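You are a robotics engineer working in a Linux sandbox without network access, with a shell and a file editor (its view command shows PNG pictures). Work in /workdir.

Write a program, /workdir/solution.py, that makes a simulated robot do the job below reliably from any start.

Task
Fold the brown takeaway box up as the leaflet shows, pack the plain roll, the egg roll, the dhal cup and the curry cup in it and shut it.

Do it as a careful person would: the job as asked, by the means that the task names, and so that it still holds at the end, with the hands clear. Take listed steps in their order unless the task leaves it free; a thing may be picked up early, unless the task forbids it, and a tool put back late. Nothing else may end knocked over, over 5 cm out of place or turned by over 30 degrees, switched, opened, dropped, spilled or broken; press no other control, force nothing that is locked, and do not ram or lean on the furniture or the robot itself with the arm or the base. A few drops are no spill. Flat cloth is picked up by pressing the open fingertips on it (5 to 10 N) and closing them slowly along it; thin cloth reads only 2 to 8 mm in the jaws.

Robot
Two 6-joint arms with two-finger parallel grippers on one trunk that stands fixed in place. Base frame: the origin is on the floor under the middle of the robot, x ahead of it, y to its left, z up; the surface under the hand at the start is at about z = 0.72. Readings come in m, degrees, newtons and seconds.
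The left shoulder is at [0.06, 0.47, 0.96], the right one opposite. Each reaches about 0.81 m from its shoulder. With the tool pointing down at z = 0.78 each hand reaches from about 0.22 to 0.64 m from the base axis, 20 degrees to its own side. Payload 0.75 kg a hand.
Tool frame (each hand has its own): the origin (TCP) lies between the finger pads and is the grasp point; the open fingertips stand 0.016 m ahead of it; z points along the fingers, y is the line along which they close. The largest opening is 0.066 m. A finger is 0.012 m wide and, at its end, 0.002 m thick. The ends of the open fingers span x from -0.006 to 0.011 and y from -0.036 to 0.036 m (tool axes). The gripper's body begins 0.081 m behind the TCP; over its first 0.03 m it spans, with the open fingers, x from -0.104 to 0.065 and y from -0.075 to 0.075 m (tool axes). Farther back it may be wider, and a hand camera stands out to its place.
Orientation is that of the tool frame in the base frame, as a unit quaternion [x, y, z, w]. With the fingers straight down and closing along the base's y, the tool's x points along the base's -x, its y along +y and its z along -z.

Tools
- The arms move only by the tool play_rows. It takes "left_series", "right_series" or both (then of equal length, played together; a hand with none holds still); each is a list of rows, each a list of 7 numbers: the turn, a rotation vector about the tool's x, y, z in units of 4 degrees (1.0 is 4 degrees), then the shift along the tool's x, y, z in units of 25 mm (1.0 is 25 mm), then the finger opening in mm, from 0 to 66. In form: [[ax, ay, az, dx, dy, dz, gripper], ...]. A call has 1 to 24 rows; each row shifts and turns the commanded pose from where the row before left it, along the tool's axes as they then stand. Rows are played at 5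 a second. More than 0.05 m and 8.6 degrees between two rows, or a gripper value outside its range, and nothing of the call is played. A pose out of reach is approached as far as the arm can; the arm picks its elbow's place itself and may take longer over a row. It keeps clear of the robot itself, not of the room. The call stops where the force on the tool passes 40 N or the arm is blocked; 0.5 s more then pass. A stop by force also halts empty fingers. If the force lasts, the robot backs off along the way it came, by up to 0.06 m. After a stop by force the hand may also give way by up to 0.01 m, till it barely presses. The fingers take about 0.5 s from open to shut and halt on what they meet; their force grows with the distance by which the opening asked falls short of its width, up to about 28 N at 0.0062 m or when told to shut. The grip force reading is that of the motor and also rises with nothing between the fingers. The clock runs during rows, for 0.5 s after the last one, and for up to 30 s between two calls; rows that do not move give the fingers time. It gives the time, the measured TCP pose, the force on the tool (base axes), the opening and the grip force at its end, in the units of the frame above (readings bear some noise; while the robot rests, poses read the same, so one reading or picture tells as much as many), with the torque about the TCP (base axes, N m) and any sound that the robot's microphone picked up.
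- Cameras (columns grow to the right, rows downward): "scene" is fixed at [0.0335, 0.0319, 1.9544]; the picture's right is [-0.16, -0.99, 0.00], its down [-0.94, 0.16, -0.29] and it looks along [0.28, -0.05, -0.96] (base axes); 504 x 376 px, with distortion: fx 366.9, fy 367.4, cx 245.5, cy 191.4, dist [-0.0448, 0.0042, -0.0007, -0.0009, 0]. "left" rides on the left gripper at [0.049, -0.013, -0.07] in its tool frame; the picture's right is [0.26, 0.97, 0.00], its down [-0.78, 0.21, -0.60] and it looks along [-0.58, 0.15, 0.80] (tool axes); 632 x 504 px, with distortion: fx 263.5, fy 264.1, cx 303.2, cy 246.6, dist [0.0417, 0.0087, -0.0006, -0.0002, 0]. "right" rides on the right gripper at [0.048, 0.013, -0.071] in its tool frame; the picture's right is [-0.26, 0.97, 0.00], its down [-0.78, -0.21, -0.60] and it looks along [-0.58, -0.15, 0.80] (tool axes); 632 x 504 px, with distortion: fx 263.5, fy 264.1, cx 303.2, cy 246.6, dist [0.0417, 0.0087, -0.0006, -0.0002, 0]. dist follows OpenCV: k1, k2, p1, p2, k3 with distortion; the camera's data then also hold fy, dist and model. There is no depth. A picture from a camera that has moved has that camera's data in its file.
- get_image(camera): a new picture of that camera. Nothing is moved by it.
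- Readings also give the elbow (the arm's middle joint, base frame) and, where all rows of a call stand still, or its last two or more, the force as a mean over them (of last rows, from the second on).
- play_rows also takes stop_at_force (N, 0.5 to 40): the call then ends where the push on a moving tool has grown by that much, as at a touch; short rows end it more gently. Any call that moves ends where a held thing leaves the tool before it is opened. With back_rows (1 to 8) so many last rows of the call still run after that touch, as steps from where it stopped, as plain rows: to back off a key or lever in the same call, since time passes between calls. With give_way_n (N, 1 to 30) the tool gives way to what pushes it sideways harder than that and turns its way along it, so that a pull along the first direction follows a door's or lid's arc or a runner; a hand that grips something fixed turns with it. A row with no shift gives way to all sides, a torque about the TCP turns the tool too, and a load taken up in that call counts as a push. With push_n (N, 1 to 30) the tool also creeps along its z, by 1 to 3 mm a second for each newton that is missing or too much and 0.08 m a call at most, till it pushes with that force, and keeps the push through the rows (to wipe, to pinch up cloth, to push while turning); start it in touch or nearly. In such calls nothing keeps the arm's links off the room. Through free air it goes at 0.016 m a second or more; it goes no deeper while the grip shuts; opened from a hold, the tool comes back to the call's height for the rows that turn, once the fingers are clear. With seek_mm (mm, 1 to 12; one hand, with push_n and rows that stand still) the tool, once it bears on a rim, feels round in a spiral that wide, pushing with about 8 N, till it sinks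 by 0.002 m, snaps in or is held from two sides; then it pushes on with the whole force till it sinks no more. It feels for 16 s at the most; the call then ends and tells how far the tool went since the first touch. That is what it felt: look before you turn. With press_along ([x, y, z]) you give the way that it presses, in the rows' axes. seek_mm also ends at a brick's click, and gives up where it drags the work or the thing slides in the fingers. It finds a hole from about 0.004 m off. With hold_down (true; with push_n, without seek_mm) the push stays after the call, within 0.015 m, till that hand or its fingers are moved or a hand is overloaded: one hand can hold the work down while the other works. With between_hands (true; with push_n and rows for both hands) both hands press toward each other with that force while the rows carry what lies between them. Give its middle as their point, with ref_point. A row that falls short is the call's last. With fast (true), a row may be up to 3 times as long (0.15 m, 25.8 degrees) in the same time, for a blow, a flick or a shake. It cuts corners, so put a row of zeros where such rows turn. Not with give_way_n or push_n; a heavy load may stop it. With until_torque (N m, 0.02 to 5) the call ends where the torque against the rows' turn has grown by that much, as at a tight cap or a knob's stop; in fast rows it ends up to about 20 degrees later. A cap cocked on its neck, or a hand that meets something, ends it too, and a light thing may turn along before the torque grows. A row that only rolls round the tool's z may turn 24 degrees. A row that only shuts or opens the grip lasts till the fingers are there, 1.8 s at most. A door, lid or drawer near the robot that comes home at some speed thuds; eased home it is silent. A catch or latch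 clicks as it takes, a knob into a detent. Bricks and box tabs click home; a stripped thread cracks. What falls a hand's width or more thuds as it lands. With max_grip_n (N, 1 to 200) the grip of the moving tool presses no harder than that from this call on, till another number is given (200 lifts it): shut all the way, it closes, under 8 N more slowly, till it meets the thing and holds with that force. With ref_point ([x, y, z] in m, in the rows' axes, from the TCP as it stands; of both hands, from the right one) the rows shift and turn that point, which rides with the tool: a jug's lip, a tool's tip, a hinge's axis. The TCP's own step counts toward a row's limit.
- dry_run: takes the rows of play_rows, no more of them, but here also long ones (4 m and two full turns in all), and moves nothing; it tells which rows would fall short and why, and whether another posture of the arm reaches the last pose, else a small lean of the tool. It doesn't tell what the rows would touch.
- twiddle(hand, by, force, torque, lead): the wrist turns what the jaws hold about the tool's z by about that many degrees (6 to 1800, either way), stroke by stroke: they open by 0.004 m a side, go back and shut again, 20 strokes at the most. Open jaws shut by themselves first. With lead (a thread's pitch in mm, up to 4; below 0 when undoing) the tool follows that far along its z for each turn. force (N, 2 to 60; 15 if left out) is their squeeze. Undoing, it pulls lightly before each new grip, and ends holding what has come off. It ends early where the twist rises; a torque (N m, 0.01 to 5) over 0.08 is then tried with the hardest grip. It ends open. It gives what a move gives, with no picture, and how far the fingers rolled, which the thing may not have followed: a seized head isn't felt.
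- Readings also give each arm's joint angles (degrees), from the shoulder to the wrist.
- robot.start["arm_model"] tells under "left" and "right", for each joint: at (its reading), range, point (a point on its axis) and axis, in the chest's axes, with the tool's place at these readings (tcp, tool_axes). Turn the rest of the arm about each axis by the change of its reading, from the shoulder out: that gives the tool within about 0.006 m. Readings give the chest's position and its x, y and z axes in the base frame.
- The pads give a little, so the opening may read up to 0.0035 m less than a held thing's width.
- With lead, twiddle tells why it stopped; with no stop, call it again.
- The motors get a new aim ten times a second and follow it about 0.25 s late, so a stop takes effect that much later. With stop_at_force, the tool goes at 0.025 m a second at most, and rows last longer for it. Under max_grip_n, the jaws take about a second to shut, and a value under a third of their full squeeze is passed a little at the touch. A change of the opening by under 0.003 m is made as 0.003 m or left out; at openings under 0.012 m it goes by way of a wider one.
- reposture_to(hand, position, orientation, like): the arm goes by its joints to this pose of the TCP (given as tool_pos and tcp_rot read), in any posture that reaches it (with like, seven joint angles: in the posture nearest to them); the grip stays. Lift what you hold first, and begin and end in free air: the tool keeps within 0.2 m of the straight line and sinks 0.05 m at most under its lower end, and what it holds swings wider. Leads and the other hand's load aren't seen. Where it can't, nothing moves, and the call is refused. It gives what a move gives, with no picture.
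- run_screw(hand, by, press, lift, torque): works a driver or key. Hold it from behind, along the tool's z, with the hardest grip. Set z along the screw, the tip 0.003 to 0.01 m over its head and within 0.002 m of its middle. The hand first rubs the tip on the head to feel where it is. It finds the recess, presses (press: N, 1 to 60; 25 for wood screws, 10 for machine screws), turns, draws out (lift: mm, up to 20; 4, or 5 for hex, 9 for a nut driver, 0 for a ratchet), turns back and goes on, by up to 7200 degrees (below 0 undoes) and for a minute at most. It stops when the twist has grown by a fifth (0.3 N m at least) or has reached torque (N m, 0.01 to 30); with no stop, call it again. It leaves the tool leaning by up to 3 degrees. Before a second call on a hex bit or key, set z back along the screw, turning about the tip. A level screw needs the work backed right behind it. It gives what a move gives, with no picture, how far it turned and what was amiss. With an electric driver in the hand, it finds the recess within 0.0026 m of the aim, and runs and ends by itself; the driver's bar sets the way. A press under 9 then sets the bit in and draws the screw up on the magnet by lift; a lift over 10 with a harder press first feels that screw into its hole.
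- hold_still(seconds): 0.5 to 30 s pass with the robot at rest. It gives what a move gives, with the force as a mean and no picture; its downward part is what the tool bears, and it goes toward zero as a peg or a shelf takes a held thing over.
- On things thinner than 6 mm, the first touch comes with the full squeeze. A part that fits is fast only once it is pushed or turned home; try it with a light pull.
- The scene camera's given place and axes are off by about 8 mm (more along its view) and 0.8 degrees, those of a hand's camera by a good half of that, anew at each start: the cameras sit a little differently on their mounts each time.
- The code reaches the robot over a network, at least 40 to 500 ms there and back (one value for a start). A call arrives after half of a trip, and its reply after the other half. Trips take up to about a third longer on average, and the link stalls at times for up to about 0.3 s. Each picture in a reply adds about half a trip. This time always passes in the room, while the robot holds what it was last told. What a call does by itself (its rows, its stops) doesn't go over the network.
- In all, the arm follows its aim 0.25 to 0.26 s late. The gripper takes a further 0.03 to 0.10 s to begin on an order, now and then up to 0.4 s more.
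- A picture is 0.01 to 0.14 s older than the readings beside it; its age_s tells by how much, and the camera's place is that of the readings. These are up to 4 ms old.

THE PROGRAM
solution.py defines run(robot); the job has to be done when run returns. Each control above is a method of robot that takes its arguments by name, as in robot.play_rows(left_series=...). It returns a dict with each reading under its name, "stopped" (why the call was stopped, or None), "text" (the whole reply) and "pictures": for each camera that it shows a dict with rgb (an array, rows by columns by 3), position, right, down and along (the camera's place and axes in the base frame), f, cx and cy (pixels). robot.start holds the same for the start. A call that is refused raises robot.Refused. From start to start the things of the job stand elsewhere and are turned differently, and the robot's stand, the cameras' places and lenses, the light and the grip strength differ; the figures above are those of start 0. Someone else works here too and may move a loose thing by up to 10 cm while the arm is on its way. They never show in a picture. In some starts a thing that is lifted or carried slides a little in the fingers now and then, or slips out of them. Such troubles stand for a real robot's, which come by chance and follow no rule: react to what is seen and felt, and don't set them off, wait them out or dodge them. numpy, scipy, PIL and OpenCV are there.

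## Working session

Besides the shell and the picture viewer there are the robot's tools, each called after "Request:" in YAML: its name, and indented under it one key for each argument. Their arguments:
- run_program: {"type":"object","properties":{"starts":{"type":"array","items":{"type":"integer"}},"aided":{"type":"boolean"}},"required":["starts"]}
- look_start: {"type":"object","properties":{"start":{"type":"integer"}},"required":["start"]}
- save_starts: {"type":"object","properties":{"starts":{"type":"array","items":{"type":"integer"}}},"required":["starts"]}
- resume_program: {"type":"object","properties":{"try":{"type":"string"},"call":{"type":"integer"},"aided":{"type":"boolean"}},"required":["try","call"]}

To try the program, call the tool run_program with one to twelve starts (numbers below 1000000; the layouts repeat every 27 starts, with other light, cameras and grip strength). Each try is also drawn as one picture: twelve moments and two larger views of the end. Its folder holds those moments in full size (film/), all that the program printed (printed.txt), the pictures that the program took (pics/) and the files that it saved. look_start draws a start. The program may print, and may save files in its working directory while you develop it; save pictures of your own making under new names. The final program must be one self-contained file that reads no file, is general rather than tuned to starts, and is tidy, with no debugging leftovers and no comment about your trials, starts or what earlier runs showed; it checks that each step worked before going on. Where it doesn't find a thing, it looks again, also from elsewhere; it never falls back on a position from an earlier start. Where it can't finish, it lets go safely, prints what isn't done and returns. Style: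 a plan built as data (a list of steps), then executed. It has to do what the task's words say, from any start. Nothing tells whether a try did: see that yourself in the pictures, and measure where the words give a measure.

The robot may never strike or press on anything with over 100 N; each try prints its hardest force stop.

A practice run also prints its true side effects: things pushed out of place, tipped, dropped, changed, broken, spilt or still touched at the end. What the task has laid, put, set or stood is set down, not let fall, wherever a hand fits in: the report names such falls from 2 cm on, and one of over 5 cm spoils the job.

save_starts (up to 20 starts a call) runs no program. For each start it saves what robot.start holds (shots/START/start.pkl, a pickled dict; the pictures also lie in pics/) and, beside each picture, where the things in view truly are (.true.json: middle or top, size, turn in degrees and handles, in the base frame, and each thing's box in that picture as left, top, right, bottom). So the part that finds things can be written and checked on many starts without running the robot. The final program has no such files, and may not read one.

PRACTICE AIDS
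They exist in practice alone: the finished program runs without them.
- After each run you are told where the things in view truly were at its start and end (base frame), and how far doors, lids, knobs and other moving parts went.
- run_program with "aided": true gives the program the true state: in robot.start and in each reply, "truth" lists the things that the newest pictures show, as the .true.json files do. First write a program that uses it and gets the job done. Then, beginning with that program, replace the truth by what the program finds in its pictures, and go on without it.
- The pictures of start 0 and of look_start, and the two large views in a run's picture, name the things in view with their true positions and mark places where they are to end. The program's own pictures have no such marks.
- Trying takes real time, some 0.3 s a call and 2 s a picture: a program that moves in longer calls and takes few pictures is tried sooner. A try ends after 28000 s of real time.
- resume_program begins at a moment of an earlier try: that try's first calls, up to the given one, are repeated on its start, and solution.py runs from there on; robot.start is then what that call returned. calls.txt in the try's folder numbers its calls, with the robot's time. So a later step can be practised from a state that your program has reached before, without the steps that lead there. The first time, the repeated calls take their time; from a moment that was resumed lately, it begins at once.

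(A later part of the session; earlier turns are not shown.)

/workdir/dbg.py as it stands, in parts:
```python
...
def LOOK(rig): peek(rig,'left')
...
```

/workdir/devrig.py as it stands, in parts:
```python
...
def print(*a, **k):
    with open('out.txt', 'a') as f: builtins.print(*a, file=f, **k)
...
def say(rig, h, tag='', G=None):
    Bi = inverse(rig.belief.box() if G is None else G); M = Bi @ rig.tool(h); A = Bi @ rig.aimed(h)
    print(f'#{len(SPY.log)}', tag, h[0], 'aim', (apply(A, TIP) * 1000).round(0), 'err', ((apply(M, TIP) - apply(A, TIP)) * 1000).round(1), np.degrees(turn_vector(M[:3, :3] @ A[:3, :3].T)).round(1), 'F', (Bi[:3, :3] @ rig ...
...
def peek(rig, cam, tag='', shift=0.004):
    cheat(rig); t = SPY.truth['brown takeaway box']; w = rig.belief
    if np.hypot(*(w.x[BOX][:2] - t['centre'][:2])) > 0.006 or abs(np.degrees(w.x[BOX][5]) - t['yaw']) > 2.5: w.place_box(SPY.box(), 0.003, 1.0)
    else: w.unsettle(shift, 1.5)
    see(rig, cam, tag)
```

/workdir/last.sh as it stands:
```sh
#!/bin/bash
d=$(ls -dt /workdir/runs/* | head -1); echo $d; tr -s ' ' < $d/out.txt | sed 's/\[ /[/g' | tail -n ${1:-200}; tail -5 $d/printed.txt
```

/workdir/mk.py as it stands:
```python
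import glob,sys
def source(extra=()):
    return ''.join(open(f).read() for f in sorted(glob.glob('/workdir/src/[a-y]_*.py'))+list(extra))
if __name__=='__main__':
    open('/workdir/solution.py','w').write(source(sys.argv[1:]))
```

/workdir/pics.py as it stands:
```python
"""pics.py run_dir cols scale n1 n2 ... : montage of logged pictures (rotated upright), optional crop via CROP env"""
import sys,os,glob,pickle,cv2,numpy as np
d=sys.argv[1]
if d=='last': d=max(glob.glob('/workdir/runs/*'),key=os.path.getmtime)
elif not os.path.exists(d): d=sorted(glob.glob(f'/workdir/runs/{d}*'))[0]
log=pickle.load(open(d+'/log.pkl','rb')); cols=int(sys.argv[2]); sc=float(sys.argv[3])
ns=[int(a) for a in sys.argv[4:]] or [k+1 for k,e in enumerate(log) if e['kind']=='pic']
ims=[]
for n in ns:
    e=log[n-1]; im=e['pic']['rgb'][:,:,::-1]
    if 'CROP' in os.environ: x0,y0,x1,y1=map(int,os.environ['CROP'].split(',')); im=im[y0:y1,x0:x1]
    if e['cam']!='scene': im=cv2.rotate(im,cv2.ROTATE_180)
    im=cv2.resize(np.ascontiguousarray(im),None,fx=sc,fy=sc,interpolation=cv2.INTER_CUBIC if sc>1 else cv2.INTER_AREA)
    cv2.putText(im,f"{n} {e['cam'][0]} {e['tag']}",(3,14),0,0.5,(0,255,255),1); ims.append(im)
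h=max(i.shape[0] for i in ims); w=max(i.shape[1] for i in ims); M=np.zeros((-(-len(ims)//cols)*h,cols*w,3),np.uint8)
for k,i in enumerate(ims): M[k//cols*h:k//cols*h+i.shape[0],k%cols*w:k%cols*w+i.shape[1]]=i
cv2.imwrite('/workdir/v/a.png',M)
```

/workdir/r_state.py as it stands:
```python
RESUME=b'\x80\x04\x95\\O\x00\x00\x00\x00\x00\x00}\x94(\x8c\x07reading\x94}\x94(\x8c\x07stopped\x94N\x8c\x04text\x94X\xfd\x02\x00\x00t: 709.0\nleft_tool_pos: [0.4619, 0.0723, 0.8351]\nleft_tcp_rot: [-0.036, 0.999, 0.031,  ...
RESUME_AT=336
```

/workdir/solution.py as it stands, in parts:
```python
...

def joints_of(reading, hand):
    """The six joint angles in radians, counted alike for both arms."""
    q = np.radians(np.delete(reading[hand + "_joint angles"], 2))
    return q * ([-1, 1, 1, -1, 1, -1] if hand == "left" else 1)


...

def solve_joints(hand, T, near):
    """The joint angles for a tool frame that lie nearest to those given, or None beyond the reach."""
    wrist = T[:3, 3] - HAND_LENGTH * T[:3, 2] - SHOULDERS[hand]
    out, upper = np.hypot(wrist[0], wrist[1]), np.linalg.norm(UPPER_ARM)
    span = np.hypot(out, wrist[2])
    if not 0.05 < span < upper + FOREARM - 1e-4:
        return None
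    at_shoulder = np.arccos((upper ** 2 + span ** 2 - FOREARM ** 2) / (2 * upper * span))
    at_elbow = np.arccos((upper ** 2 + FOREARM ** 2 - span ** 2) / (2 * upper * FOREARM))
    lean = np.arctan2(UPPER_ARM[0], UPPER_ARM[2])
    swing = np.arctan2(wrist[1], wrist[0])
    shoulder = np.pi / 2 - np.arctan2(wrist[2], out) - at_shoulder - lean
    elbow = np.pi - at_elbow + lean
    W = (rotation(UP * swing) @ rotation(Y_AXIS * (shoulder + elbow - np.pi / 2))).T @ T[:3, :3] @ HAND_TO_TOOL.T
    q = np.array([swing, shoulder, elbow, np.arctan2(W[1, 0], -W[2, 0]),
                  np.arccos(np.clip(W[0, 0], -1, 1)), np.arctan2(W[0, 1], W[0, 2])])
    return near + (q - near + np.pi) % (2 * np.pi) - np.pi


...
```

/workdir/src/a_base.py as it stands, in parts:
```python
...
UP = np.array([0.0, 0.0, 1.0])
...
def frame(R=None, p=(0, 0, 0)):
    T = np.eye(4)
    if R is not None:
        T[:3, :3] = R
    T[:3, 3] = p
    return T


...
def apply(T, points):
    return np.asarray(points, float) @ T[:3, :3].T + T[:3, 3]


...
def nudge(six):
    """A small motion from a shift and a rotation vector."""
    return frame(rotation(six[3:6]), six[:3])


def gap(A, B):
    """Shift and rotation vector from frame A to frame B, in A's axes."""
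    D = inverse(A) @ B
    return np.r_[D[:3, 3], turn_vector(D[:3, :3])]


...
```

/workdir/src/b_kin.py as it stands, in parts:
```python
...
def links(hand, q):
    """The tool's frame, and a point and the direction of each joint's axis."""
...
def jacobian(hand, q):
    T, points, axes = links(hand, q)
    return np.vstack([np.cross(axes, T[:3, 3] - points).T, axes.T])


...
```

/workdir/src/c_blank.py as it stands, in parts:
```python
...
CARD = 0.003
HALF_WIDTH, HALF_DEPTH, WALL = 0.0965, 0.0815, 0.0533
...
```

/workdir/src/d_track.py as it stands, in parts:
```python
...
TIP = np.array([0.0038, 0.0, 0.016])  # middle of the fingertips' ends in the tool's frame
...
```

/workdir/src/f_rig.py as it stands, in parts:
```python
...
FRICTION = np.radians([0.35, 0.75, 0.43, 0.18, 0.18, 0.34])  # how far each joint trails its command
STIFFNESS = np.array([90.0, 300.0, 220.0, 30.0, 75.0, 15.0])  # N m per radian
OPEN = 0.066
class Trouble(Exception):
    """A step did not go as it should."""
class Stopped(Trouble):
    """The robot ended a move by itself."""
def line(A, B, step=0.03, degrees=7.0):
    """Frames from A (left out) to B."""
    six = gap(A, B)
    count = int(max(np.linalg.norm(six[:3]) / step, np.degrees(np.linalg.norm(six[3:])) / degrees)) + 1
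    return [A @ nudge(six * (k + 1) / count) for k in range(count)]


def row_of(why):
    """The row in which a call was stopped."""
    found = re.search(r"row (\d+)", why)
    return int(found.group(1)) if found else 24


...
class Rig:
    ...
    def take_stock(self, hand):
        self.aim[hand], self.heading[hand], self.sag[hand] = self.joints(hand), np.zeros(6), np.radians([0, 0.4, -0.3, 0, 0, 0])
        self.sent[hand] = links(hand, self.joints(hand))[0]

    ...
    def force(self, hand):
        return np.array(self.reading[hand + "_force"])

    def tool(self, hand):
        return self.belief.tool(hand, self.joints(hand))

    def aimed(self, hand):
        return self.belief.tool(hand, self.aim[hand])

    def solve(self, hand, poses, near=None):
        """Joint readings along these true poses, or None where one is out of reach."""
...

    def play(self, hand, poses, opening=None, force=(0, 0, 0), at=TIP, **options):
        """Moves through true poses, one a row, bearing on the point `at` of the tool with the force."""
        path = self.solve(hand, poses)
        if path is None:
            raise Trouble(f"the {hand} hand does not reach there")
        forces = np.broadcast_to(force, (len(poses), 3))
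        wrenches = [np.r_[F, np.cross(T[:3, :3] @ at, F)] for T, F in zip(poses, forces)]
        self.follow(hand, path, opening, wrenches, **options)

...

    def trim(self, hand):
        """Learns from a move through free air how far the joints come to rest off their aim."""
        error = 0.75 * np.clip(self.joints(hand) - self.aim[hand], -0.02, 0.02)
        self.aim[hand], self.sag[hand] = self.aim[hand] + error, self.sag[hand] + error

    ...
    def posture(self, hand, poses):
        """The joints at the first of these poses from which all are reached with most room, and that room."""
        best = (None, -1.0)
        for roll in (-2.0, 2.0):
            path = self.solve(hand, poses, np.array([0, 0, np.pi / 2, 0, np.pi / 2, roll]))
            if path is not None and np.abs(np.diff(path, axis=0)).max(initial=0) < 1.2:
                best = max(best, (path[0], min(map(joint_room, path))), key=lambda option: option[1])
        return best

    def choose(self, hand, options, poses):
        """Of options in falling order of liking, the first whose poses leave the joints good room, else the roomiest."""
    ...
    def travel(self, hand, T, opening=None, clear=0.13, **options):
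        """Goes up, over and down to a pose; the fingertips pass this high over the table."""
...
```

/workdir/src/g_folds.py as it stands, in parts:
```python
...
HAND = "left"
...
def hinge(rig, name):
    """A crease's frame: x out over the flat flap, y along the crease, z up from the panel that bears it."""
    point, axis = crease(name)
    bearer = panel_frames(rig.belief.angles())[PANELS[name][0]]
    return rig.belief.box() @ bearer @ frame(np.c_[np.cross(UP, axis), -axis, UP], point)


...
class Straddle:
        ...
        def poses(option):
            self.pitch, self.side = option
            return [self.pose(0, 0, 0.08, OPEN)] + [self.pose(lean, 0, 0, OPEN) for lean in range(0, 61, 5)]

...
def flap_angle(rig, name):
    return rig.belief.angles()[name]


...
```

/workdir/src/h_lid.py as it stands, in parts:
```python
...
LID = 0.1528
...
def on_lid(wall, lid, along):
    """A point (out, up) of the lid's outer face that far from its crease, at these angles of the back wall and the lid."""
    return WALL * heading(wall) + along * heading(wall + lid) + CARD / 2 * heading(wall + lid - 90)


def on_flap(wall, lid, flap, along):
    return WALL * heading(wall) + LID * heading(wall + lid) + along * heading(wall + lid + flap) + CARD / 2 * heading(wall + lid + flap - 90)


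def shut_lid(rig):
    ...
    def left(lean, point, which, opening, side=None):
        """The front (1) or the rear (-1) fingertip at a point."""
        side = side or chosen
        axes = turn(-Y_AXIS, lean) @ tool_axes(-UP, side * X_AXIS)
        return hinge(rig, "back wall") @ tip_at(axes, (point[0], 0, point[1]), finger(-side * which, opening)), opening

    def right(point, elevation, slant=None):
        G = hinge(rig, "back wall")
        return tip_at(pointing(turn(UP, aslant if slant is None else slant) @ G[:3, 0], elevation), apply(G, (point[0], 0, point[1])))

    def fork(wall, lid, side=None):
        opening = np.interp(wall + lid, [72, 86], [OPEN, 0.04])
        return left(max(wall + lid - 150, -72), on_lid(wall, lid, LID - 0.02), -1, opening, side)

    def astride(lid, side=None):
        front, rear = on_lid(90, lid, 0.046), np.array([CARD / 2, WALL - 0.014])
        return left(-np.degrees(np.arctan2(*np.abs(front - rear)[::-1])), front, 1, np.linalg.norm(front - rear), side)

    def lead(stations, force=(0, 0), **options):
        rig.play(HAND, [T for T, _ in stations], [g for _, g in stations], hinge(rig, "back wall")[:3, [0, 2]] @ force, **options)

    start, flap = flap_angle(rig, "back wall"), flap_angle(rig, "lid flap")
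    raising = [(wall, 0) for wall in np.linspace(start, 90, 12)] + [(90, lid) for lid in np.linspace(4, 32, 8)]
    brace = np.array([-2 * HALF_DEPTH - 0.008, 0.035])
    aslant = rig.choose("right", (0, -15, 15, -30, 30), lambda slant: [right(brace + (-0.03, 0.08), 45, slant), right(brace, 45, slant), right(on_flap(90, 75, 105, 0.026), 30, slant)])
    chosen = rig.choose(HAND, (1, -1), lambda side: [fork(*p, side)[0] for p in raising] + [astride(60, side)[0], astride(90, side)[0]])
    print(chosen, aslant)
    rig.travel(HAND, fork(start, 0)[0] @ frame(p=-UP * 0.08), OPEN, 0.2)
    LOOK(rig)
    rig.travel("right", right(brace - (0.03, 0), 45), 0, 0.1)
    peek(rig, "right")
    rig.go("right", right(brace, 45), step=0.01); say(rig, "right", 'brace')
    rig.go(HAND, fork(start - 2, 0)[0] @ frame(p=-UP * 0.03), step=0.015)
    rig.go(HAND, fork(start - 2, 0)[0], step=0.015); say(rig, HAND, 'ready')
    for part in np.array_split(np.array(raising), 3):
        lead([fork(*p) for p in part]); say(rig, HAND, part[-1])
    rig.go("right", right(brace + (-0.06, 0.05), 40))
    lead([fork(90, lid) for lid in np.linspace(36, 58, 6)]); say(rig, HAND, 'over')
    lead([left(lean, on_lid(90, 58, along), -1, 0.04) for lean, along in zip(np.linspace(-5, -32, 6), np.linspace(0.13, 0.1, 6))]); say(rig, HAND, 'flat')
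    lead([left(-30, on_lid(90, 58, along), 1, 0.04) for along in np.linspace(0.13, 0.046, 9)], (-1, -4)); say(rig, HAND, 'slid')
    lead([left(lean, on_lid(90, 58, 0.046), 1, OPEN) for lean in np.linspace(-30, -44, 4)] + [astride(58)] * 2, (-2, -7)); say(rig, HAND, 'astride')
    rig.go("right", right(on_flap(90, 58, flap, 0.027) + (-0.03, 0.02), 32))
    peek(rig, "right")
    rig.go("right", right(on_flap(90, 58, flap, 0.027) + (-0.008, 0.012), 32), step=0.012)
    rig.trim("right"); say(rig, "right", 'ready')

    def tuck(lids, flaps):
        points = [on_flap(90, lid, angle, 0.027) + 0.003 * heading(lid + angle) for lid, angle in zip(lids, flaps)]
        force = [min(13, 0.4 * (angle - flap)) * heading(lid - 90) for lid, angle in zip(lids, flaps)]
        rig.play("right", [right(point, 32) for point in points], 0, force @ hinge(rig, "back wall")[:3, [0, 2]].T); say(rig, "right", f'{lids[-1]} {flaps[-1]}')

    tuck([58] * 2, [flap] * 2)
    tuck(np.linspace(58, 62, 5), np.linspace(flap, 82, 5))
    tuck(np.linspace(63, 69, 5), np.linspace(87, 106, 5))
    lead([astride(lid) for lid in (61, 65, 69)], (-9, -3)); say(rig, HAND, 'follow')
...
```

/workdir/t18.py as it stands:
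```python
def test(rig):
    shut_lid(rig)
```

```bash
cd /workdir; python3 - <<'E'
s=open('src/f_rig.py').read()
a=s.index('    def play(self, hand, poses'); b=s.index('    def trim(self')
s=s[:a]+'''    def course(self, hand, poses, opening=None, force=(0, 0, 0), at=TIP):
        """Stations through true poses, bearing on the point `at` of the tool with the force."""
        path = self.solve(hand, poses)
        if path is None:
            raise Trouble(f"the {hand} hand does not reach there")
        forces = np.broadcast_to(force, (len(poses), 3))
        return self.stations(hand, path, opening, [np.r_[F, np.cross(T[:3, :3] @ at, F)] for T, F in zip(poses, forces)])

    def stations(self, hand, path, opening=None, wrenches=None):
        """For each set of joint angles: these, the way the joints move, the pose to command and the opening."""
        openings = np.broadcast_to(self.opening[hand] if opening is None else opening, len(path))
        stations, last, heading = [], self.aim[hand], self.heading[hand]
        for k, q in enumerate(path):
            heading, last = np.clip(heading + (q - last) / np.radians(0.1), -1, 1), q
            give = 0 if wrenches is None else jacobian(hand, q).T @ wrenches[k] / STIFFNESS
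            stations.append((q, heading, links(hand, q - self.sag[hand] + FRICTION * heading + give)[0], openings[k]))
        return stations

    def drive(self, courses, carrying=False, **options):
        """Plays equally long lists of stations, one list for each hand that moves."""
        done, total, slips = 0, len(next(iter(courses.values()))), 0
        while done < total:
            rows, owners, sent = {hand: [] for hand in courses}, [], dict(self.sent)
            for k in range(done, total):
                count = max(len(line(sent[hand], course[k][2], 0.048, 8.4)) for hand, course in courses.items())
                if owners and len(owners) + count > 24:
                    break
                for hand, course in courses.items():
                    start, whole = sent[hand], gap(sent[hand], course[k][2])
                    for T in (start @ nudge(whole * (n + 1) / count) for n in range(count)):
                        six, sent[hand] = gap(sent[hand], T), T
                        rows[hand].append([*map(float, np.r_[np.degrees(six[3:]) / 4, six[:3] / 0.025, np.clip(course[k][3], 0, OPEN) * 1000])])
                owners += [k] * count
            self.reading = self.robot.play_rows(**{hand + "_series": rows[hand] for hand in courses}, **options)
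            why = self.reading["stopped"] or "".join(re.findall(r"out of reach.*", self.reading["text"]))
            if why:
                done, slips = owners[min(row_of(why), len(owners)) - 1], slips + 1
                for hand, course in courses.items():
                    self.take_stock(hand)
                    self.opening[hand] = course[done][3]
                if carrying or slips > 4 or "left the tool" not in why:
                    raise Stopped(f"a move was stopped: {why}")
            else:
                done = owners[-1] + 1
                for hand, course in courses.items():
                    self.aim[hand], self.heading[hand], self.sent[hand], self.opening[hand] = course[done - 1]

    def play(self, hand, poses, opening=None, force=(0, 0, 0), at=TIP, **options):
        self.drive({hand: self.course(hand, poses, opening, force, at)}, **options)

    def follow(self, hand, path, opening=None, **options):
        self.drive({hand: self.stations(hand, path, opening)}, **options)

    def miss(self, hand):
        """How far the fingertips stand off their aim."""
        return apply(self.tool(hand), TIP) - apply(self.aimed(hand), TIP)

'''+s[b:]
open('src/f_rig.py','w').write(s)

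s=open('src/h_lid.py').read()
a=s.index('    def astride(lid'); 
s=s[:a]+'''    def astride(lid, side=None):
        front, rear = on_lid(90, lid, 0.048), np.array([CARD / 2, WALL - 0.014])
        return left(-np.degrees(np.arctan2(*np.abs(front - rear)[::-1])), front, 1, np.linalg.norm(front - rear), side)

    def plane(force):
        return np.asarray(force, float) @ hinge(rig, "back wall")[:3, [0, 2]].T

    def lead(stations, force=(0, 0)):
        return rig.course(HAND, [T for T, _ in stations], [g for _, g in stations], plane(force))

    def go(*args):
        rig.drive({HAND: lead(*args)})

    def bearing(lid, along):
        return 0.3 / along * heading(lid + 180)

    start, flap = flap_angle(rig, "back wall"), flap_angle(rig, "lid flap")
    raising = [(wall, 0) for wall in np.linspace(start, 90, 12)] + [(90, lid) for lid in np.linspace(4, 44, 11)]
    brace = np.array([-2 * HALF_DEPTH - 0.008, 0.035])
    aslant = rig.choose("right", (0, -15, 15, -30, 30), lambda slant: [right(brace + (-0.03, 0.08), 45, slant), right(brace, 45, slant), right(on_flap(90, 75, 105, 0.026), 30, slant)])
    chosen = rig.choose(HAND, (1, -1), lambda side: [fork(*p, side)[0] for p in raising] + [astride(44, side)[0], astride(90, side)[0]])
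    print(chosen, aslant)
    rig.travel(HAND, fork(start, 0)[0] @ frame(p=-UP * 0.08), OPEN, 0.2)
    LOOK(rig)
    rig.travel("right", right(brace - (0.03, 0), 45), 0, 0.1)
    peek(rig, "right")
    rig.go("right", right(brace, 45), step=0.01); say(rig, "right", 'brace')
    rig.go(HAND, fork(start - 2, 0)[0] @ frame(p=-UP * 0.03), step=0.015)
    rig.go(HAND, fork(start - 2, 0)[0], step=0.015); say(rig, HAND, 'ready')
    for part in np.array_split(np.array(raising), 2):
        go([fork(*p) for p in part]); say(rig, HAND, part[-1])
    go([left(lean, on_lid(90, 44, along), -1, 0.04) for lean, along in zip(np.linspace(-20, -44, 6), np.linspace(0.13, 0.095, 6))], bearing(44, 0.11)); say(rig, HAND, 'flat')
    alongs = np.linspace(0.125, 0.048, 9)
    go([left(-43, on_lid(90, 44, along), 1, 0.04) for along in alongs], [bearing(44, along) + 0.1 / along * heading(-46) for along in alongs]); say(rig, HAND, 'slid')
    go([left(lean, on_lid(90, 44, 0.048), 1, OPEN) for lean in np.linspace(-43, -52, 4)], bearing(44, 0.048)); say(rig, HAND, 'opened')
    go([astride(lid) for lid in np.linspace(44, 58, 5)], bearing(58, 0.048)); say(rig, HAND, 'astride')
    rig.go("right", right(brace + (-0.05, 0.03), 40))
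    rig.go("right", right(on_flap(90, 58, flap, 0.027) + (-0.06, 0.01), 32))
    peek(rig, "right")
    now = flap_angle(rig, "back wall"), flap_angle(rig, "lid"), flap_angle(rig, "lid flap")
    rig.go("right", right(on_flap(*now, 0.027) + (-0.008, 0.014), 32), step=0.012)
    rig.trim("right"); say(rig, "right", 'ready')
'''
open('src/h_lid.py','w').write(s)
E
python3 mk.py devrig.py r_state.py dbg.py t18.py
```

```text
(no output)
```

Request:
resume_program:
  try: "runs/057_start17"
  call: 336
  aided: true

```text
start 17: the program ran to its end; ended at 709 s after 0 calls; force stops 0; side effects: none; picture: runs/063_start17/film.png
truly, at the start (base frame, m): brown takeaway box middle [0.417, 0.207, 0.721], turned -3.0 degrees; plain roll middle [0.489, -0.044, 0.733], turned -88.0 degrees; brown takeaway box inside top [0.417, 0.209, 0.723], turned -3.0 degrees; egg roll middle [0.553, -0.154, 0.733], turned -91.0 degrees; dhal cup middle [0.33, -0.102, 0.734], turned 67.0 degrees; curry cup middle [0.422, -0.109, 0.734], turned -92.0 degrees; brown takeaway box front wall middle [0.413, 0.099, 0.721], turned to -0.0 degrees (shut 90.0, open 0.0); brown takeaway box wall top middle [0.411, 0.069, 0.721], turned to -0.0 degrees (shut 90.0, open 0.0); brown takeaway box left side middle [0.294, 0.213, 0.721], turned to -0.0 degrees (shut 90.0, open 0.0); brown takeaway box left front ear middle [0.29, 0.105, 0.721], turned to -0.0 degrees (shut 90.0, open 0.0); brown takeaway box inner wall middle [0.41, 0.04, 0.721], turned to -0.0 degrees (shut 90.0, open 0.0); brown takeaway box back wall middle [0.422, 0.316, 0.721], turned to -0.0 degrees (shut 90.0, open 0.0); brown takeaway box right side middle [0.54, 0.202, 0.721], turned to 0.0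 degrees (shut 90.0, open 0.0); brown takeaway box right front ear middle [0.536, 0.095, 0.721], turned to -0.0 degrees (shut 90.0, open 0.0); brown takeaway box left back ear middle [0.299, 0.32, 0.721], turned to 0.0 degrees (shut 90.0, open 0.0); brown takeaway box right back ear middle [0.545, 0.31, 0.721], turned to 0.0 degrees (shut 90.0, open 0.0)
truly, at the end (base frame, m): brown takeaway box middle [0.452, 0.147, 0.721], turned 4.0 degrees; plain roll middle [0.489, -0.044, 0.733], turned -88.0 degrees; brown takeaway box inside top [0.452, 0.148, 0.723], turned 4.0 degrees; egg roll middle [0.553, -0.154, 0.733], turned -91.0 degrees; dhal cup middle [0.33, -0.102, 0.734], turned 67.0 degrees; curry cup middle [0.422, -0.109, 0.734], turned -92.0 degrees; brown takeaway box wall top middle [0.457, 0.068, 0.775], turned to 78.1 degrees (shut 90.0, open 0.0); brown takeaway box inner wall middle [0.457, 0.072, 0.75], turned to 100.9 degrees (shut 90.0, open 0.0); brown takeaway box front wall middle [0.457, 0.065, 0.748], turned to 89.6 degrees (shut 90.0, open 0.0); brown takeaway box right side middle [0.549, 0.152, 0.748], turned to 89.4 degrees (shut 90.0, open 0.0); brown takeaway box left side middle [0.355, 0.141, 0.748], turned to 88.9 degrees (shut 90.0, open 0.0); brown takeaway box right back ear middle [0.515, 0.231, 0.748], turned to 84.7 degrees (shut 90.0, open 0.0); brown takeaway box left back ear middle [0.38, 0.224, 0.749], turned to 83.9 degrees (shut 90.0, open 0.0); brown takeaway box back wall middle [0.446, 0.25, 0.736], turned to 33.1 degrees (shut 90.0, open 0.0); brown takeaway box lid middle [0.441, 0.337, 0.792], turned to -0.5 degrees (shut 90.0, open 0.0); brown takeaway box right lid wing middle [0.531, 0.334, 0.811], turned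 to 94.9 degrees (shut 90.0, open 0.0)
truly, parts that move: brown takeaway box front wall turns from 90 (shut) to 0 (open) degrees: -0 at the start, -0 to 89.6 on the way, 89.6 at the end; brown takeaway box wall top turns from 90 (shut) to 0 (open) degrees: -0 at the start, -0 to 78.1 on the way, 78.1 at the end; brown takeaway box left side turns from 90 (shut) to 0 (open) degrees: -0 at the start, -0 to 88.9 on the way, 88.9 at the end; brown takeaway box left front ear turns from 90 (shut) to 0 (open) degrees: -0 at the start, -0 to -0 on the way, -0 at the end; brown takeaway box inner wall turns from 90 (shut) to 0 (open) degrees: -0 at the start, -0 to 100.9 on the way, 100.9 at the end; brown takeaway box back wall turns from 90 (shut) to 0 (open) degrees: -0 at the start, -0 to 33.1 on the way, 33.1 at the end; brown takeaway box right side turns from 90 (shut) to 0 (open) degrees: 0 at the start, 0 to 89.4 on the way, 89.4 at the end; brown takeaway box right front ear turns from 90 (shut) to 0 (open) degrees: -0 at the start, -0 to -0 on the way, -0 at the end
```

```bash
cd /workdir; ./last.sh; python3 pics.py last 2 1
```

```text
/workdir/runs/063_start17
Traceback (most recent call last):
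 File "solution.py", line 1182, in run
 try: test(rig)
 ~~~~^^^^^
 File "solution.py", line 1228, in test
 shut_lid(rig)
 ~~~~~~~~^^^^^
 File "solution.py", line 1096, in shut_lid
 chosen = rig.choose(HAND, (1, -1), lambda side: [fork(*p, side)[0] for p in raising] + [astride(44, side)[0], astride(90, side)[0]])
 File "solution.py", line 651, in choose
 raise Trouble(f"the {hand} hand does not reach there")
<run_path>.Trouble: the left hand does not reach there
Traceback (most recent call last):
  File "/workdir/pics.py", line 15, in <module>
    h=max(i.shape[0] for i in ims); w=max(i.shape[1] for i in ims); M=np.zeros((-(-len(ims)//cols)*h,cols*w,3),np.uint8)
ValueError: max() iterable argument is empty
```

View /workdir/v/a.png

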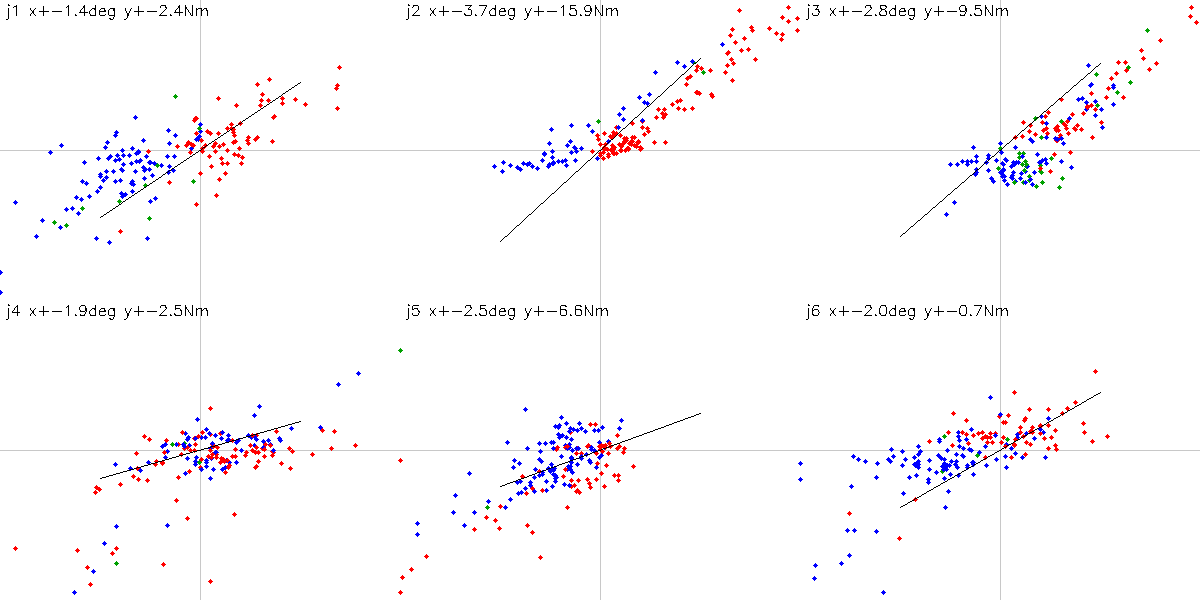

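```bash
cd /workdir; cat > fake.py <<'E'
"""Runs solution.py (resumed state) on an ideal kinematic stand-in, to catch code and reach errors."""
import sys,os,pickle,numpy as np
src=open('/workdir/solution.py').read(); os.chdir('/tmp')
if os.path.exists('out.txt'): os.remove('out.txt')
g={}; exec(compile(src,'solution.py','exec'),g)
d,b,truth=pickle.loads(g['RESUME'])
class R:
    def __init__(s):
        s.start=dict(d['reading']); s.r=dict(d['reading']); s.cmd=dict(d['sent']); s.q={h:g['joints_of'](s.r,h) for h in g['HANDS']}
        s.r.update(stopped=None,text='',truth=list(truth.values()))
    def play_rows(s,**kw):
        for h in g['HANDS']:
            for row in kw.get(h+'_series',[]):
                row=np.array(row); assert np.linalg.norm(row[:3])*4<8.6 and np.linalg.norm(row[3:6])*25<50
                s.cmd[h]=s.cmd[h]@g['nudge'](np.r_[row[3:6]*.025,np.radians(row[:3]*4)])
                q=g['solve_joints'](h,s.cmd[h],s.q[h]); assert q is not None,'reach'; s.q[h]=q; s.r[h+'_width']=row[6]/1000
            s.r[h+'_joint angles']=list(np.insert(np.degrees(s.q[h]*([-1,1,1,-1,1,-1] if h=='left' else 1)),2,0))
        return dict(s.r)
    def hold_still(s,**kw): return dict(s.r)
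g['Rig'].look=lambda s,c:1.0
g['Rig'].picture=lambda s,c:None
g['run'](R())
t=open('out.txt').read()
print(t if len(sys.argv)>1 else t[t.index('Traceback'):] if 'Traceback' in t else 'fake ok')
E
python3 - <<'E'
import sys; sys.path.insert(0,'/workdir')
s=open('/workdir/src/h_lid.py').read()
s=s.replace("[astride(44, side)[0], astride(90, side)[0]]","[astride(lid, side)[0] for lid in range(44, 95, 10)]")
open('/workdir/src/h_lid.py','w').write(s)
E
python3 mk.py devrig.py r_state.py dbg.py t18.py; python3 fake.py
```

```text
Traceback (most recent call last):
  File "solution.py", line 1182, in run
    try: test(rig)
         ~~~~^^^^^
  File "solution.py", line 1228, in test
    shut_lid(rig)
    ~~~~~~~~^^^^^
  File "solution.py", line 1096, in shut_lid
    chosen = rig.choose(HAND, (1, -1), lambda side: [fork(*p, side)[0] for p in raising] + [astride(lid, side)[0] for lid in range(44, 95, 10)])
  File "solution.py", line 651, in choose
    raise Trouble(f"the {hand} hand does not reach there")
Trouble: the left hand does not reach there
```

```bash
cd /workdir; sed 's/^    chosen = rig.choose(HAND, (1, -1), lambda side: \[fork.*/    for T in [fork(*p, 1)[0] for p in raising[::3]] + [astride(lid, 1)[0] for lid in range(44, 95, 10)]: print(np.degrees(solve_joints(HAND,T,np.zeros(6))).round(0), T[:3,3].round(2))\n&/' solution.py > /tmp/s.py; cp solution.py /tmp/s0.py; cp /tmp/s.py solution.py; python3 fake.py v | head -16; cp /tmp/s0.py solution.py
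```

```text
[ 16.  36. 111. -69.  82.  57.] [0.44 0.39 0.86]
[ 12.  29. 113. -72.  81.  52.] [0.45 0.36 0.9 ]
[  5.  24. 114. -76.  78.  47.] [0.45 0.32 0.92]
[ -2.  23. 113. -79.  73.  43.] [0.45 0.27 0.93]
[-12.  19. 108. -68.  59.  26.] [0.45 0.22 0.93]
[-20.  19. 101. -53.  53.   8.] [0.46 0.19 0.93]
[-28.  23.  92. -35.  53. -12.] [0.46 0.16 0.92]
[-34.  29.  81. -19.  58. -29.] [0.46 0.13 0.9 ]
[-12.  38. 110. -81.  54.  50.] [0.45 0.23 0.79]
[-15.  35. 109. -73.  47.  40.] [0.45 0.22 0.79]
[-18.  34. 107. -62.  42.  28.] [0.45 0.22 0.79]
[-21.  33. 104. -48.  39.  12.] [0.45 0.21 0.79]
[-25.  33. 101. -32.  40.  -4.] [0.45 0.21 0.78]
[-29.  35.  96. -17.  43. -20.] [0.45 0.21 0.78]
Traceback (most recent call last):
  File "solution.py", line 1183, in run
```

```bash
cd /workdir; python3 - <<'E'
s=open('/workdir/src/f_rig.py').read()
s=s.replace('''        best = (None, -1.0)
        for roll''','''        best, poses = (None, -1.0), poses[:1] + [T for A, B in zip(poses, poses[1:]) for T in line(A, B, 0.06, 12.0)]
        for roll''').replace("max(initial=0) < 1.2","max(initial=0) < 0.8")
open('/workdir/src/f_rig.py','w').write(s)
E
python3 mk.py devrig.py r_state.py dbg.py t18.py; python3 fake.py
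```

```text
Traceback (most recent call last):
  File "solution.py", line 1182, in run
    try: test(rig)
         ~~~~^^^^^
  File "solution.py", line 1228, in test
    shut_lid(rig)
    ~~~~~~~~^^^^^
  File "solution.py", line 1116, in shut_lid
    rig.go("right", right(on_flap(*now, 0.027) + (-0.008, 0.014), 32), step=0.012)
    ~~~~~~^^^^^^^^^^^^^^^^^^^^^^^^^^^^^^^^^^^^^^^^^^^^^^^^^^^^^^^^^^^^^^^^^^^^^^^^
  File "solution.py", line 620, in go
    self.play(hand, line(self.aimed(hand), T, step, degrees), opening, **options)
    ~~~~~~~~~^^^^^^^^^^^^^^^^^^^^^^^^^^^^^^^^^^^^^^^^^^^^^^^^^^^^^^^^^^^^^^^^^^^^
  File "solution.py", line 605, in play
    self.drive({hand: self.course(hand, poses, opening, force, at)}, **options)
                      ~~~~~~~~~~~^^^^^^^^^^^^^^^^^^^^^^^^^^^^^^^^^
  File "solution.py", line 561, in course
    raise Trouble(f"the {hand} hand does not reach there")
Trouble: the right hand does not reach there
```

Request:
resume_program:
  try: "runs/057_start17"
  call: 336
  aided: true

```text
start 17: the program ran to its end; ended at 738 s after 17 calls; force stops 0; side effects: order box lid is still touched; picture: runs/064_start17/film.png
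truly, at the start (base frame, m): brown takeaway box middle [0.417, 0.207, 0.721], turned -3.0 degrees; plain roll middle [0.489, -0.044, 0.733], turned -88.0 degrees; brown takeaway box inside top [0.417, 0.209, 0.723], turned -3.0 degrees; egg roll middle [0.553, -0.154, 0.733], turned -91.0 degrees; dhal cup middle [0.33, -0.102, 0.734], turned 67.0 degrees; curry cup middle [0.422, -0.109, 0.734], turned -92.0 degrees; brown takeaway box front wall middle [0.413, 0.099, 0.721], turned to -0.0 degrees (shut 90.0, open 0.0); brown takeaway box wall top middle [0.411, 0.069, 0.721], turned to -0.0 degrees (shut 90.0, open 0.0); brown takeaway box left side middle [0.294, 0.213, 0.721], turned to -0.0 degrees (shut 90.0, open 0.0); brown takeaway box left front ear middle [0.29, 0.105, 0.721], turned to -0.0 degrees (shut 90.0, open 0.0); brown takeaway box inner wall middle [0.41, 0.04, 0.721], turned to -0.0 degrees (shut 90.0, open 0.0); brown takeaway box back wall middle [0.422, 0.316, 0.721], turned to -0.0 degrees (shut 90.0, open 0.0); brown takeaway box right side middle [0.54, 0.202, 0.721], turned to 0.0 degrees (shut 90.0, open 0.0); brown takeaway box right front ear middle [0.536, 0.095, 0.721], turned to -0.0 degrees (shut 90.0, open 0.0); brown takeaway box left back ear middle [0.299, 0.32, 0.721], turned to 0.0 degrees (shut 90.0, open 0.0); brown takeaway box right back ear middle [0.545, 0.31, 0.721], turned to 0.0 degrees (shut 90.0, open 0.0)
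truly, at the end (base frame, m): brown takeaway box middle [0.453, 0.155, 0.721], turned 3.0 degrees; plain roll middle [0.489, -0.044, 0.733], turned -88.0 degrees; egg roll middle [0.553, -0.154, 0.733], turned -91.0 degrees; dhal cup middle [0.33, -0.102, 0.734], turned 67.0 degrees; curry cup middle [0.422, -0.109, 0.734], turned -92.0 degrees; brown takeaway box lid flap middle [0.457, 0.068, 0.773], turned to 48.6 degrees (shut 90.0, open 0.0); brown takeaway box wall top middle [0.457, 0.077, 0.775], turned to 78.2 degrees (shut 90.0, open 0.0); brown takeaway box front wall middle [0.457, 0.073, 0.748], turned to 89.6 degrees (shut 90.0, open 0.0); brown takeaway box inner wall middle [0.457, 0.08, 0.75], turned to 100.8 degrees (shut 90.0, open 0.0); brown takeaway box lid middle [0.453, 0.16, 0.781], turned to 84.4 degrees (shut 90.0, open 0.0); brown takeaway box left lid wing middle [0.363, 0.15, 0.761], turned to 95.7 degrees (shut 90.0, open 0.0); brown takeaway box right side middle [0.55, 0.16, 0.748], turned to 89.4 degrees (shut 90.0, open 0.0); brown takeaway box left side middle [0.356, 0.15, 0.748], turned to 89.0 degrees (shut 90.0, open 0.0); leaflet middle [0.77, 0.097, 0.841], turned -92.0 degrees; folded orange t-shirt middle [0.526, -0.369, 0.729], turned -91.0 degrees; folded orange t-shirt middle [0.519, -0.372, 0.749], turned -89.0 degrees
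truly, parts that move: brown takeaway box front wall turns from 90 (shut) to 0 (open) degrees: -0 at the start, -0 to 89.6 on the way, 89.6 at the end; brown takeaway box wall top turns from 90 (shut) to 0 (open) degrees: -0 at the start, -0 to 78.2 on the way, 78.2 at the end; brown takeaway box left side turns from 90 (shut) to 0 (open) degrees: -0 at the start, -0 to 89 on the way, 89 at the end; brown takeaway box left front ear turns from 90 (shut) to 0 (open) degrees: -0 at the start, -0 to -0 on the way, -0 at the end; brown takeaway box inner wall turns from 90 (shut) to 0 (open) degrees: -0 at the start, -0 to 100.9 on the way, 100.8 at the end; brown takeaway box back wall turns from 90 (shut) to 0 (open) degrees: -0 at the start, -0 to 90.5 on the way, 90.5 at the end; brown takeaway box right side turns from 90 (shut) to 0 (open) degrees: 0 at the start, 0 to 89.4 on the way, 89.4 at the end; brown takeaway box right front ear turns from 90 (shut) to 0 (open) degrees: -0 at the start, -0 to -0 on the way, -0 at the end
```

```bash
cd /workdir; ./last.sh; python3 pics.py last 3 0.7
```

```text
/workdir/runs/064_start17
1 -15
#338 look left m 0.78 [0.4521 0.1433] 3.3 RFE=85(93) LFE=89(94) | TRUE BW=33 FW=90 IW=101 LBE=84? LFE=94? LLW=96 LS=89 LF=55 RBE=85? RFE=93? RLW=95 RS=89? WT=78 box=452,147,4
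#340 look right m 0.67 [0.454 0.1436] 3.3 RFE=85(93) LFE=89(94) | TRUE box=452,147,4
#341 brace r aim [0. -89. 35.] err [-3.4 2. -0.2] [-0. 0.1 0.4] F [-6. -6. 3.] w 0.0 26.1 box=452,147,4
#343 ready l aim [0. 232. 126.] err [0.7 -1.2 2.2] [0. -0.4 -0.3] F [1. 1. 2.] w 66.0 0.0 box=452,147,4
#344 [90. 0.] l aim [0. 73. 203.] err [1.9 1.2 3.8] [0. -0.7 0.1] F [-0. 1. -3.] w 39.1 0.1 BW=83 lid=7 box=452,147,3,t3
#345 [90. 44.] l aim [0. -29. 155.] err [1.8 1.3 1.8] [0.2 -0.4 0.3] F [-5. 5. 1.] w 39.1 0.1 BW=90 lid=43 box=452,146,3
#346 flat l aim [-0. 2. 137.] err [-1.7 -1.9 2.8] [0.4 -0.3 -0.5] F [1. -1. 3.] w 38.9 0.2 lid=47 box=450,156,3
#347 slid l aim [-0. 64. 75.] err [-0.9 -6.7 3.6] [-0.2 -0.7 -0.6] F [1. -1. 9.] w 38.4 0.0 lid=64 RBE=90 box=450,156,3
#348 opened l aim [-0. 70. 63.] err [-0.9 -14.1 20.9] [-1.7 -1.1 -1.5] F [-5. 3. 25.] w 63.5 0.0 lid=80 LF=59 box=451,156,3
#349 astride l aim [0. 62. 60.] err [0.8 -9.1 19.7] [-1.6 -1.1 -1.1] F [-9. 4. 18.] w 58.9 0.1 box=452,155,3
#352 look right m 0.72 [0.4527 0.1574] 2.1 RFE=85(93) LFE=89(94) | TRUE lid=84 LF=49 box=453,155,3
#353 ready r aim [-3. -99. 62.] err [-1. 0.3 -0.3] [-0.1 -0.1 0.2] F [-5. -5. 4.] w 0.0 26.1 box=453,155,3
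```

View /workdir/v/a.png

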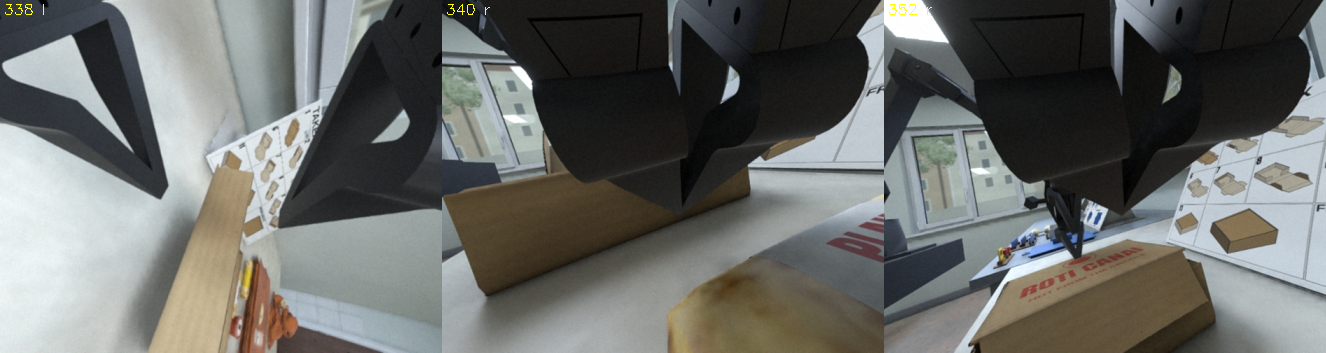

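```bash
cd /workdir; python3 - <<'E'
s=open('/workdir/src/h_lid.py').read()
a=s.index("    go([left(lean, on_lid(90, 44, along), -1"); b=s.index('''    rig.go("right", right(brace + (-0.05''')
s=s[:a]+'''    far, near = on_lid(90, 44, LID - 0.02), on_lid(90, 44, 0.048)
    go([left(lean, far, -1, 0.04) for lean in np.linspace(-20, -54, 6)] + [left(-54, far, -1, opening) for opening in (0.03, 0.02, 0.01, 0, 0)], bearing(44, 0.13)); say(rig, HAND, 'shut')
    alongs = np.linspace(0.125, 0.048, 9)
    go([left(lean, on_lid(90, 44, along), 1, 0) for lean, along in zip(np.linspace(-50, -25, 9), alongs)],
       [bearing(44, along) + 0.08 / along * heading(-46) for along in alongs]); say(rig, HAND, 'slid')
    go([left(-25, near, 1, opening) for opening in np.linspace(0.01, OPEN, 6)] + [left(lean, near, 1, OPEN) for lean in np.linspace(-30, -54, 5)], bearing(44, 0.048)); say(rig, HAND, 'opened')
    go([astride(lid) for lid in np.linspace(44, 56, 5)], bearing(56, 0.048)); say(rig, HAND, 'astride')
'''+s[b:]
open('/workdir/src/h_lid.py','w').write(s)
E
python3 mk.py devrig.py r_state.py dbg.py t18.py
```

```text
(no output)
```

Request:
resume_program:
  try: "runs/057_start17"
  call: 336
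  aided: true

```text
start 17: the program ran to its end; ended at 740 s after 17 calls; force stops 0; side effects: order box lid is still touched; picture: runs/065_start17/film.png
truly, at the start (base frame, m): brown takeaway box middle [0.417, 0.207, 0.721], turned -3.0 degrees; plain roll middle [0.489, -0.044, 0.733], turned -88.0 degrees; brown takeaway box inside top [0.417, 0.209, 0.723], turned -3.0 degrees; egg roll middle [0.553, -0.154, 0.733], turned -91.0 degrees; dhal cup middle [0.33, -0.102, 0.734], turned 67.0 degrees; curry cup middle [0.422, -0.109, 0.734], turned -92.0 degrees; brown takeaway box front wall middle [0.413, 0.099, 0.721], turned to -0.0 degrees (shut 90.0, open 0.0); brown takeaway box wall top middle [0.411, 0.069, 0.721], turned to -0.0 degrees (shut 90.0, open 0.0); brown takeaway box left side middle [0.294, 0.213, 0.721], turned to -0.0 degrees (shut 90.0, open 0.0); brown takeaway box left front ear middle [0.29, 0.105, 0.721], turned to -0.0 degrees (shut 90.0, open 0.0); brown takeaway box inner wall middle [0.41, 0.04, 0.721], turned to -0.0 degrees (shut 90.0, open 0.0); brown takeaway box back wall middle [0.422, 0.316, 0.721], turned to -0.0 degrees (shut 90.0, open 0.0); brown takeaway box right side middle [0.54, 0.202, 0.721], turned to 0.0 degrees (shut 90.0, open 0.0); brown takeaway box right front ear middle [0.536, 0.095, 0.721], turned to -0.0 degrees (shut 90.0, open 0.0); brown takeaway box left back ear middle [0.299, 0.32, 0.721], turned to 0.0 degrees (shut 90.0, open 0.0); brown takeaway box right back ear middle [0.545, 0.31, 0.721], turned to 0.0 degrees (shut 90.0, open 0.0)
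truly, at the end (base frame, m): brown takeaway box middle [0.454, 0.135, 0.721], turned 2.0 degrees; plain roll middle [0.489, -0.044, 0.733], turned -88.0 degrees; egg roll middle [0.553, -0.154, 0.733], turned -91.0 degrees; dhal cup middle [0.33, -0.102, 0.734], turned 67.0 degrees; curry cup middle [0.422, -0.109, 0.734], turned -92.0 degrees; brown takeaway box lid flap middle [0.455, 0.081, 0.871], turned to 54.9 degrees (shut 90.0, open 0.0); brown takeaway box back wall middle [0.451, 0.217, 0.748], turned to 90.5 degrees (shut 90.0, open 0.0); brown takeaway box lid middle [0.453, 0.159, 0.825], turned to 48.0 degrees (shut 90.0, open 0.0); brown takeaway box right back ear middle [0.518, 0.216, 0.748], turned to 90.0 degrees (shut 90.0, open 0.0); brown takeaway box left back ear middle [0.383, 0.211, 0.749], turned to 90.0 degrees (shut 90.0, open 0.0); brown takeaway box right lid wing middle [0.543, 0.146, 0.812], turned to 94.9 degrees (shut 90.0, open 0.0); brown takeaway box wall top middle [0.456, 0.057, 0.775], turned to 78.4 degrees (shut 90.0, open 0.0); brown takeaway box left lid wing middle [0.363, 0.14, 0.812], turned to 96.0 degrees (shut 90.0, open 0.0); brown takeaway box right side middle [0.55, 0.139, 0.748], turned to 89.4 degrees (shut 90.0, open 0.0); brown takeaway box left side middle [0.357, 0.132, 0.748], turned to 88.9 degrees (shut 90.0, open 0.0); brown takeaway box inner wall middle [0.456, 0.061, 0.75], turned to 100.6 degrees (shut 90.0, open 0.0)
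truly, parts that move: brown takeaway box front wall turns from 90 (shut) to 0 (open) degrees: -0 at the start, -0 to 89.6 on the way, 89.6 at the end; brown takeaway box wall top turns from 90 (shut) to 0 (open) degrees: -0 at the start, -0 to 78.4 on the way, 78.4 at the end; brown takeaway box left side turns from 90 (shut) to 0 (open) degrees: -0 at the start, -0 to 88.9 on the way, 88.9 at the end; brown takeaway box left front ear turns from 90 (shut) to 0 (open) degrees: -0 at the start, -0 to -0 on the way, -0 at the end; brown takeaway box inner wall turns from 90 (shut) to 0 (open) degrees: -0 at the start, -0 to 100.9 on the way, 100.6 at the end; brown takeaway box back wall turns from 90 (shut) to 0 (open) degrees: -0 at the start, -0 to 90.5 on the way, 90.5 at the end; brown takeaway box right side turns from 90 (shut) to 0 (open) degrees: 0 at the start, 0 to 89.4 on the way, 89.4 at the end; brown takeaway box right front ear turns from 90 (shut) to 0 (open) degrees: -0 at the start, -0 to -0 on the way, -0 at the end
```

```bash
cd /workdir; ./last.sh 9
```

```text
/workdir/runs/065_start17
#343 ready l aim [0. 232. 126.] err [0.9 -0.6 3.1] [0.2 -0.2 -0. ] F [2. 2. 2.] w 66.0 0.1 box=452,147,4
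#344 [90. 0.] l aim [0. 73. 203.] err [0.6 1.1 3.7] [-0. -0.8 -0.2] F [0. 1. -4.] w 39.1 0.3 BW=83 lid=7 box=452,147,3,t3
#345 [90. 44.] l aim [0. -29. 155.] err [1.7 1.3 1.8] [0. -0.6 0.1] F [-6. 5. 1.] w 39.1 0.5 BW=90 lid=43 box=452,146,3
#346 shut l aim [0. -10. 150.] err [-1.2 -2.4 2.1] [0.2 -0.2 -0.3] F [-0. -1. 4.] w 0.0 25.5 box=451,146,3
#347 slid l aim [-0. 49. 89.] err [-3.2 -5.1 0.7] [-0.1 -0.1 -0.2] F [-5. 3. 4.] w 0.0 26.2 lid=49 RBE=90 box=451,146,3
#348 opened l aim [-0. 69. 62.] err [-3.7 -4.9 0.5] [0.7 -0.2 -1.2] F [1. 0. 4.] w 66.0 0.0 lid=46 box=452,144,3
#349 astride l aim [-0. 63. 60.] err [0.5 0.4 0.2] [0.3 -0.2 -0.4] F [-1. 3. -3.] w 59.8 0.1 lid=54 box=454,144,2
#352 look right m 0.00 [0.453 0.137] 2.0 RFE=85(93) LFE=89(94) LBE=84(90) | TRUE LBE=90 lid=49 box=453,137,2
#353 ready r aim [-3. -70. 158.] err [-0.8 0.5 0.3] [0.1 -0.4 0.3] F [-6. -7. 2.] w 0.0 26.2 box=453,136,2
```

```bash
cd /workdir; SC=1 python3 ov.py last 352
```

```text
(no output)
```

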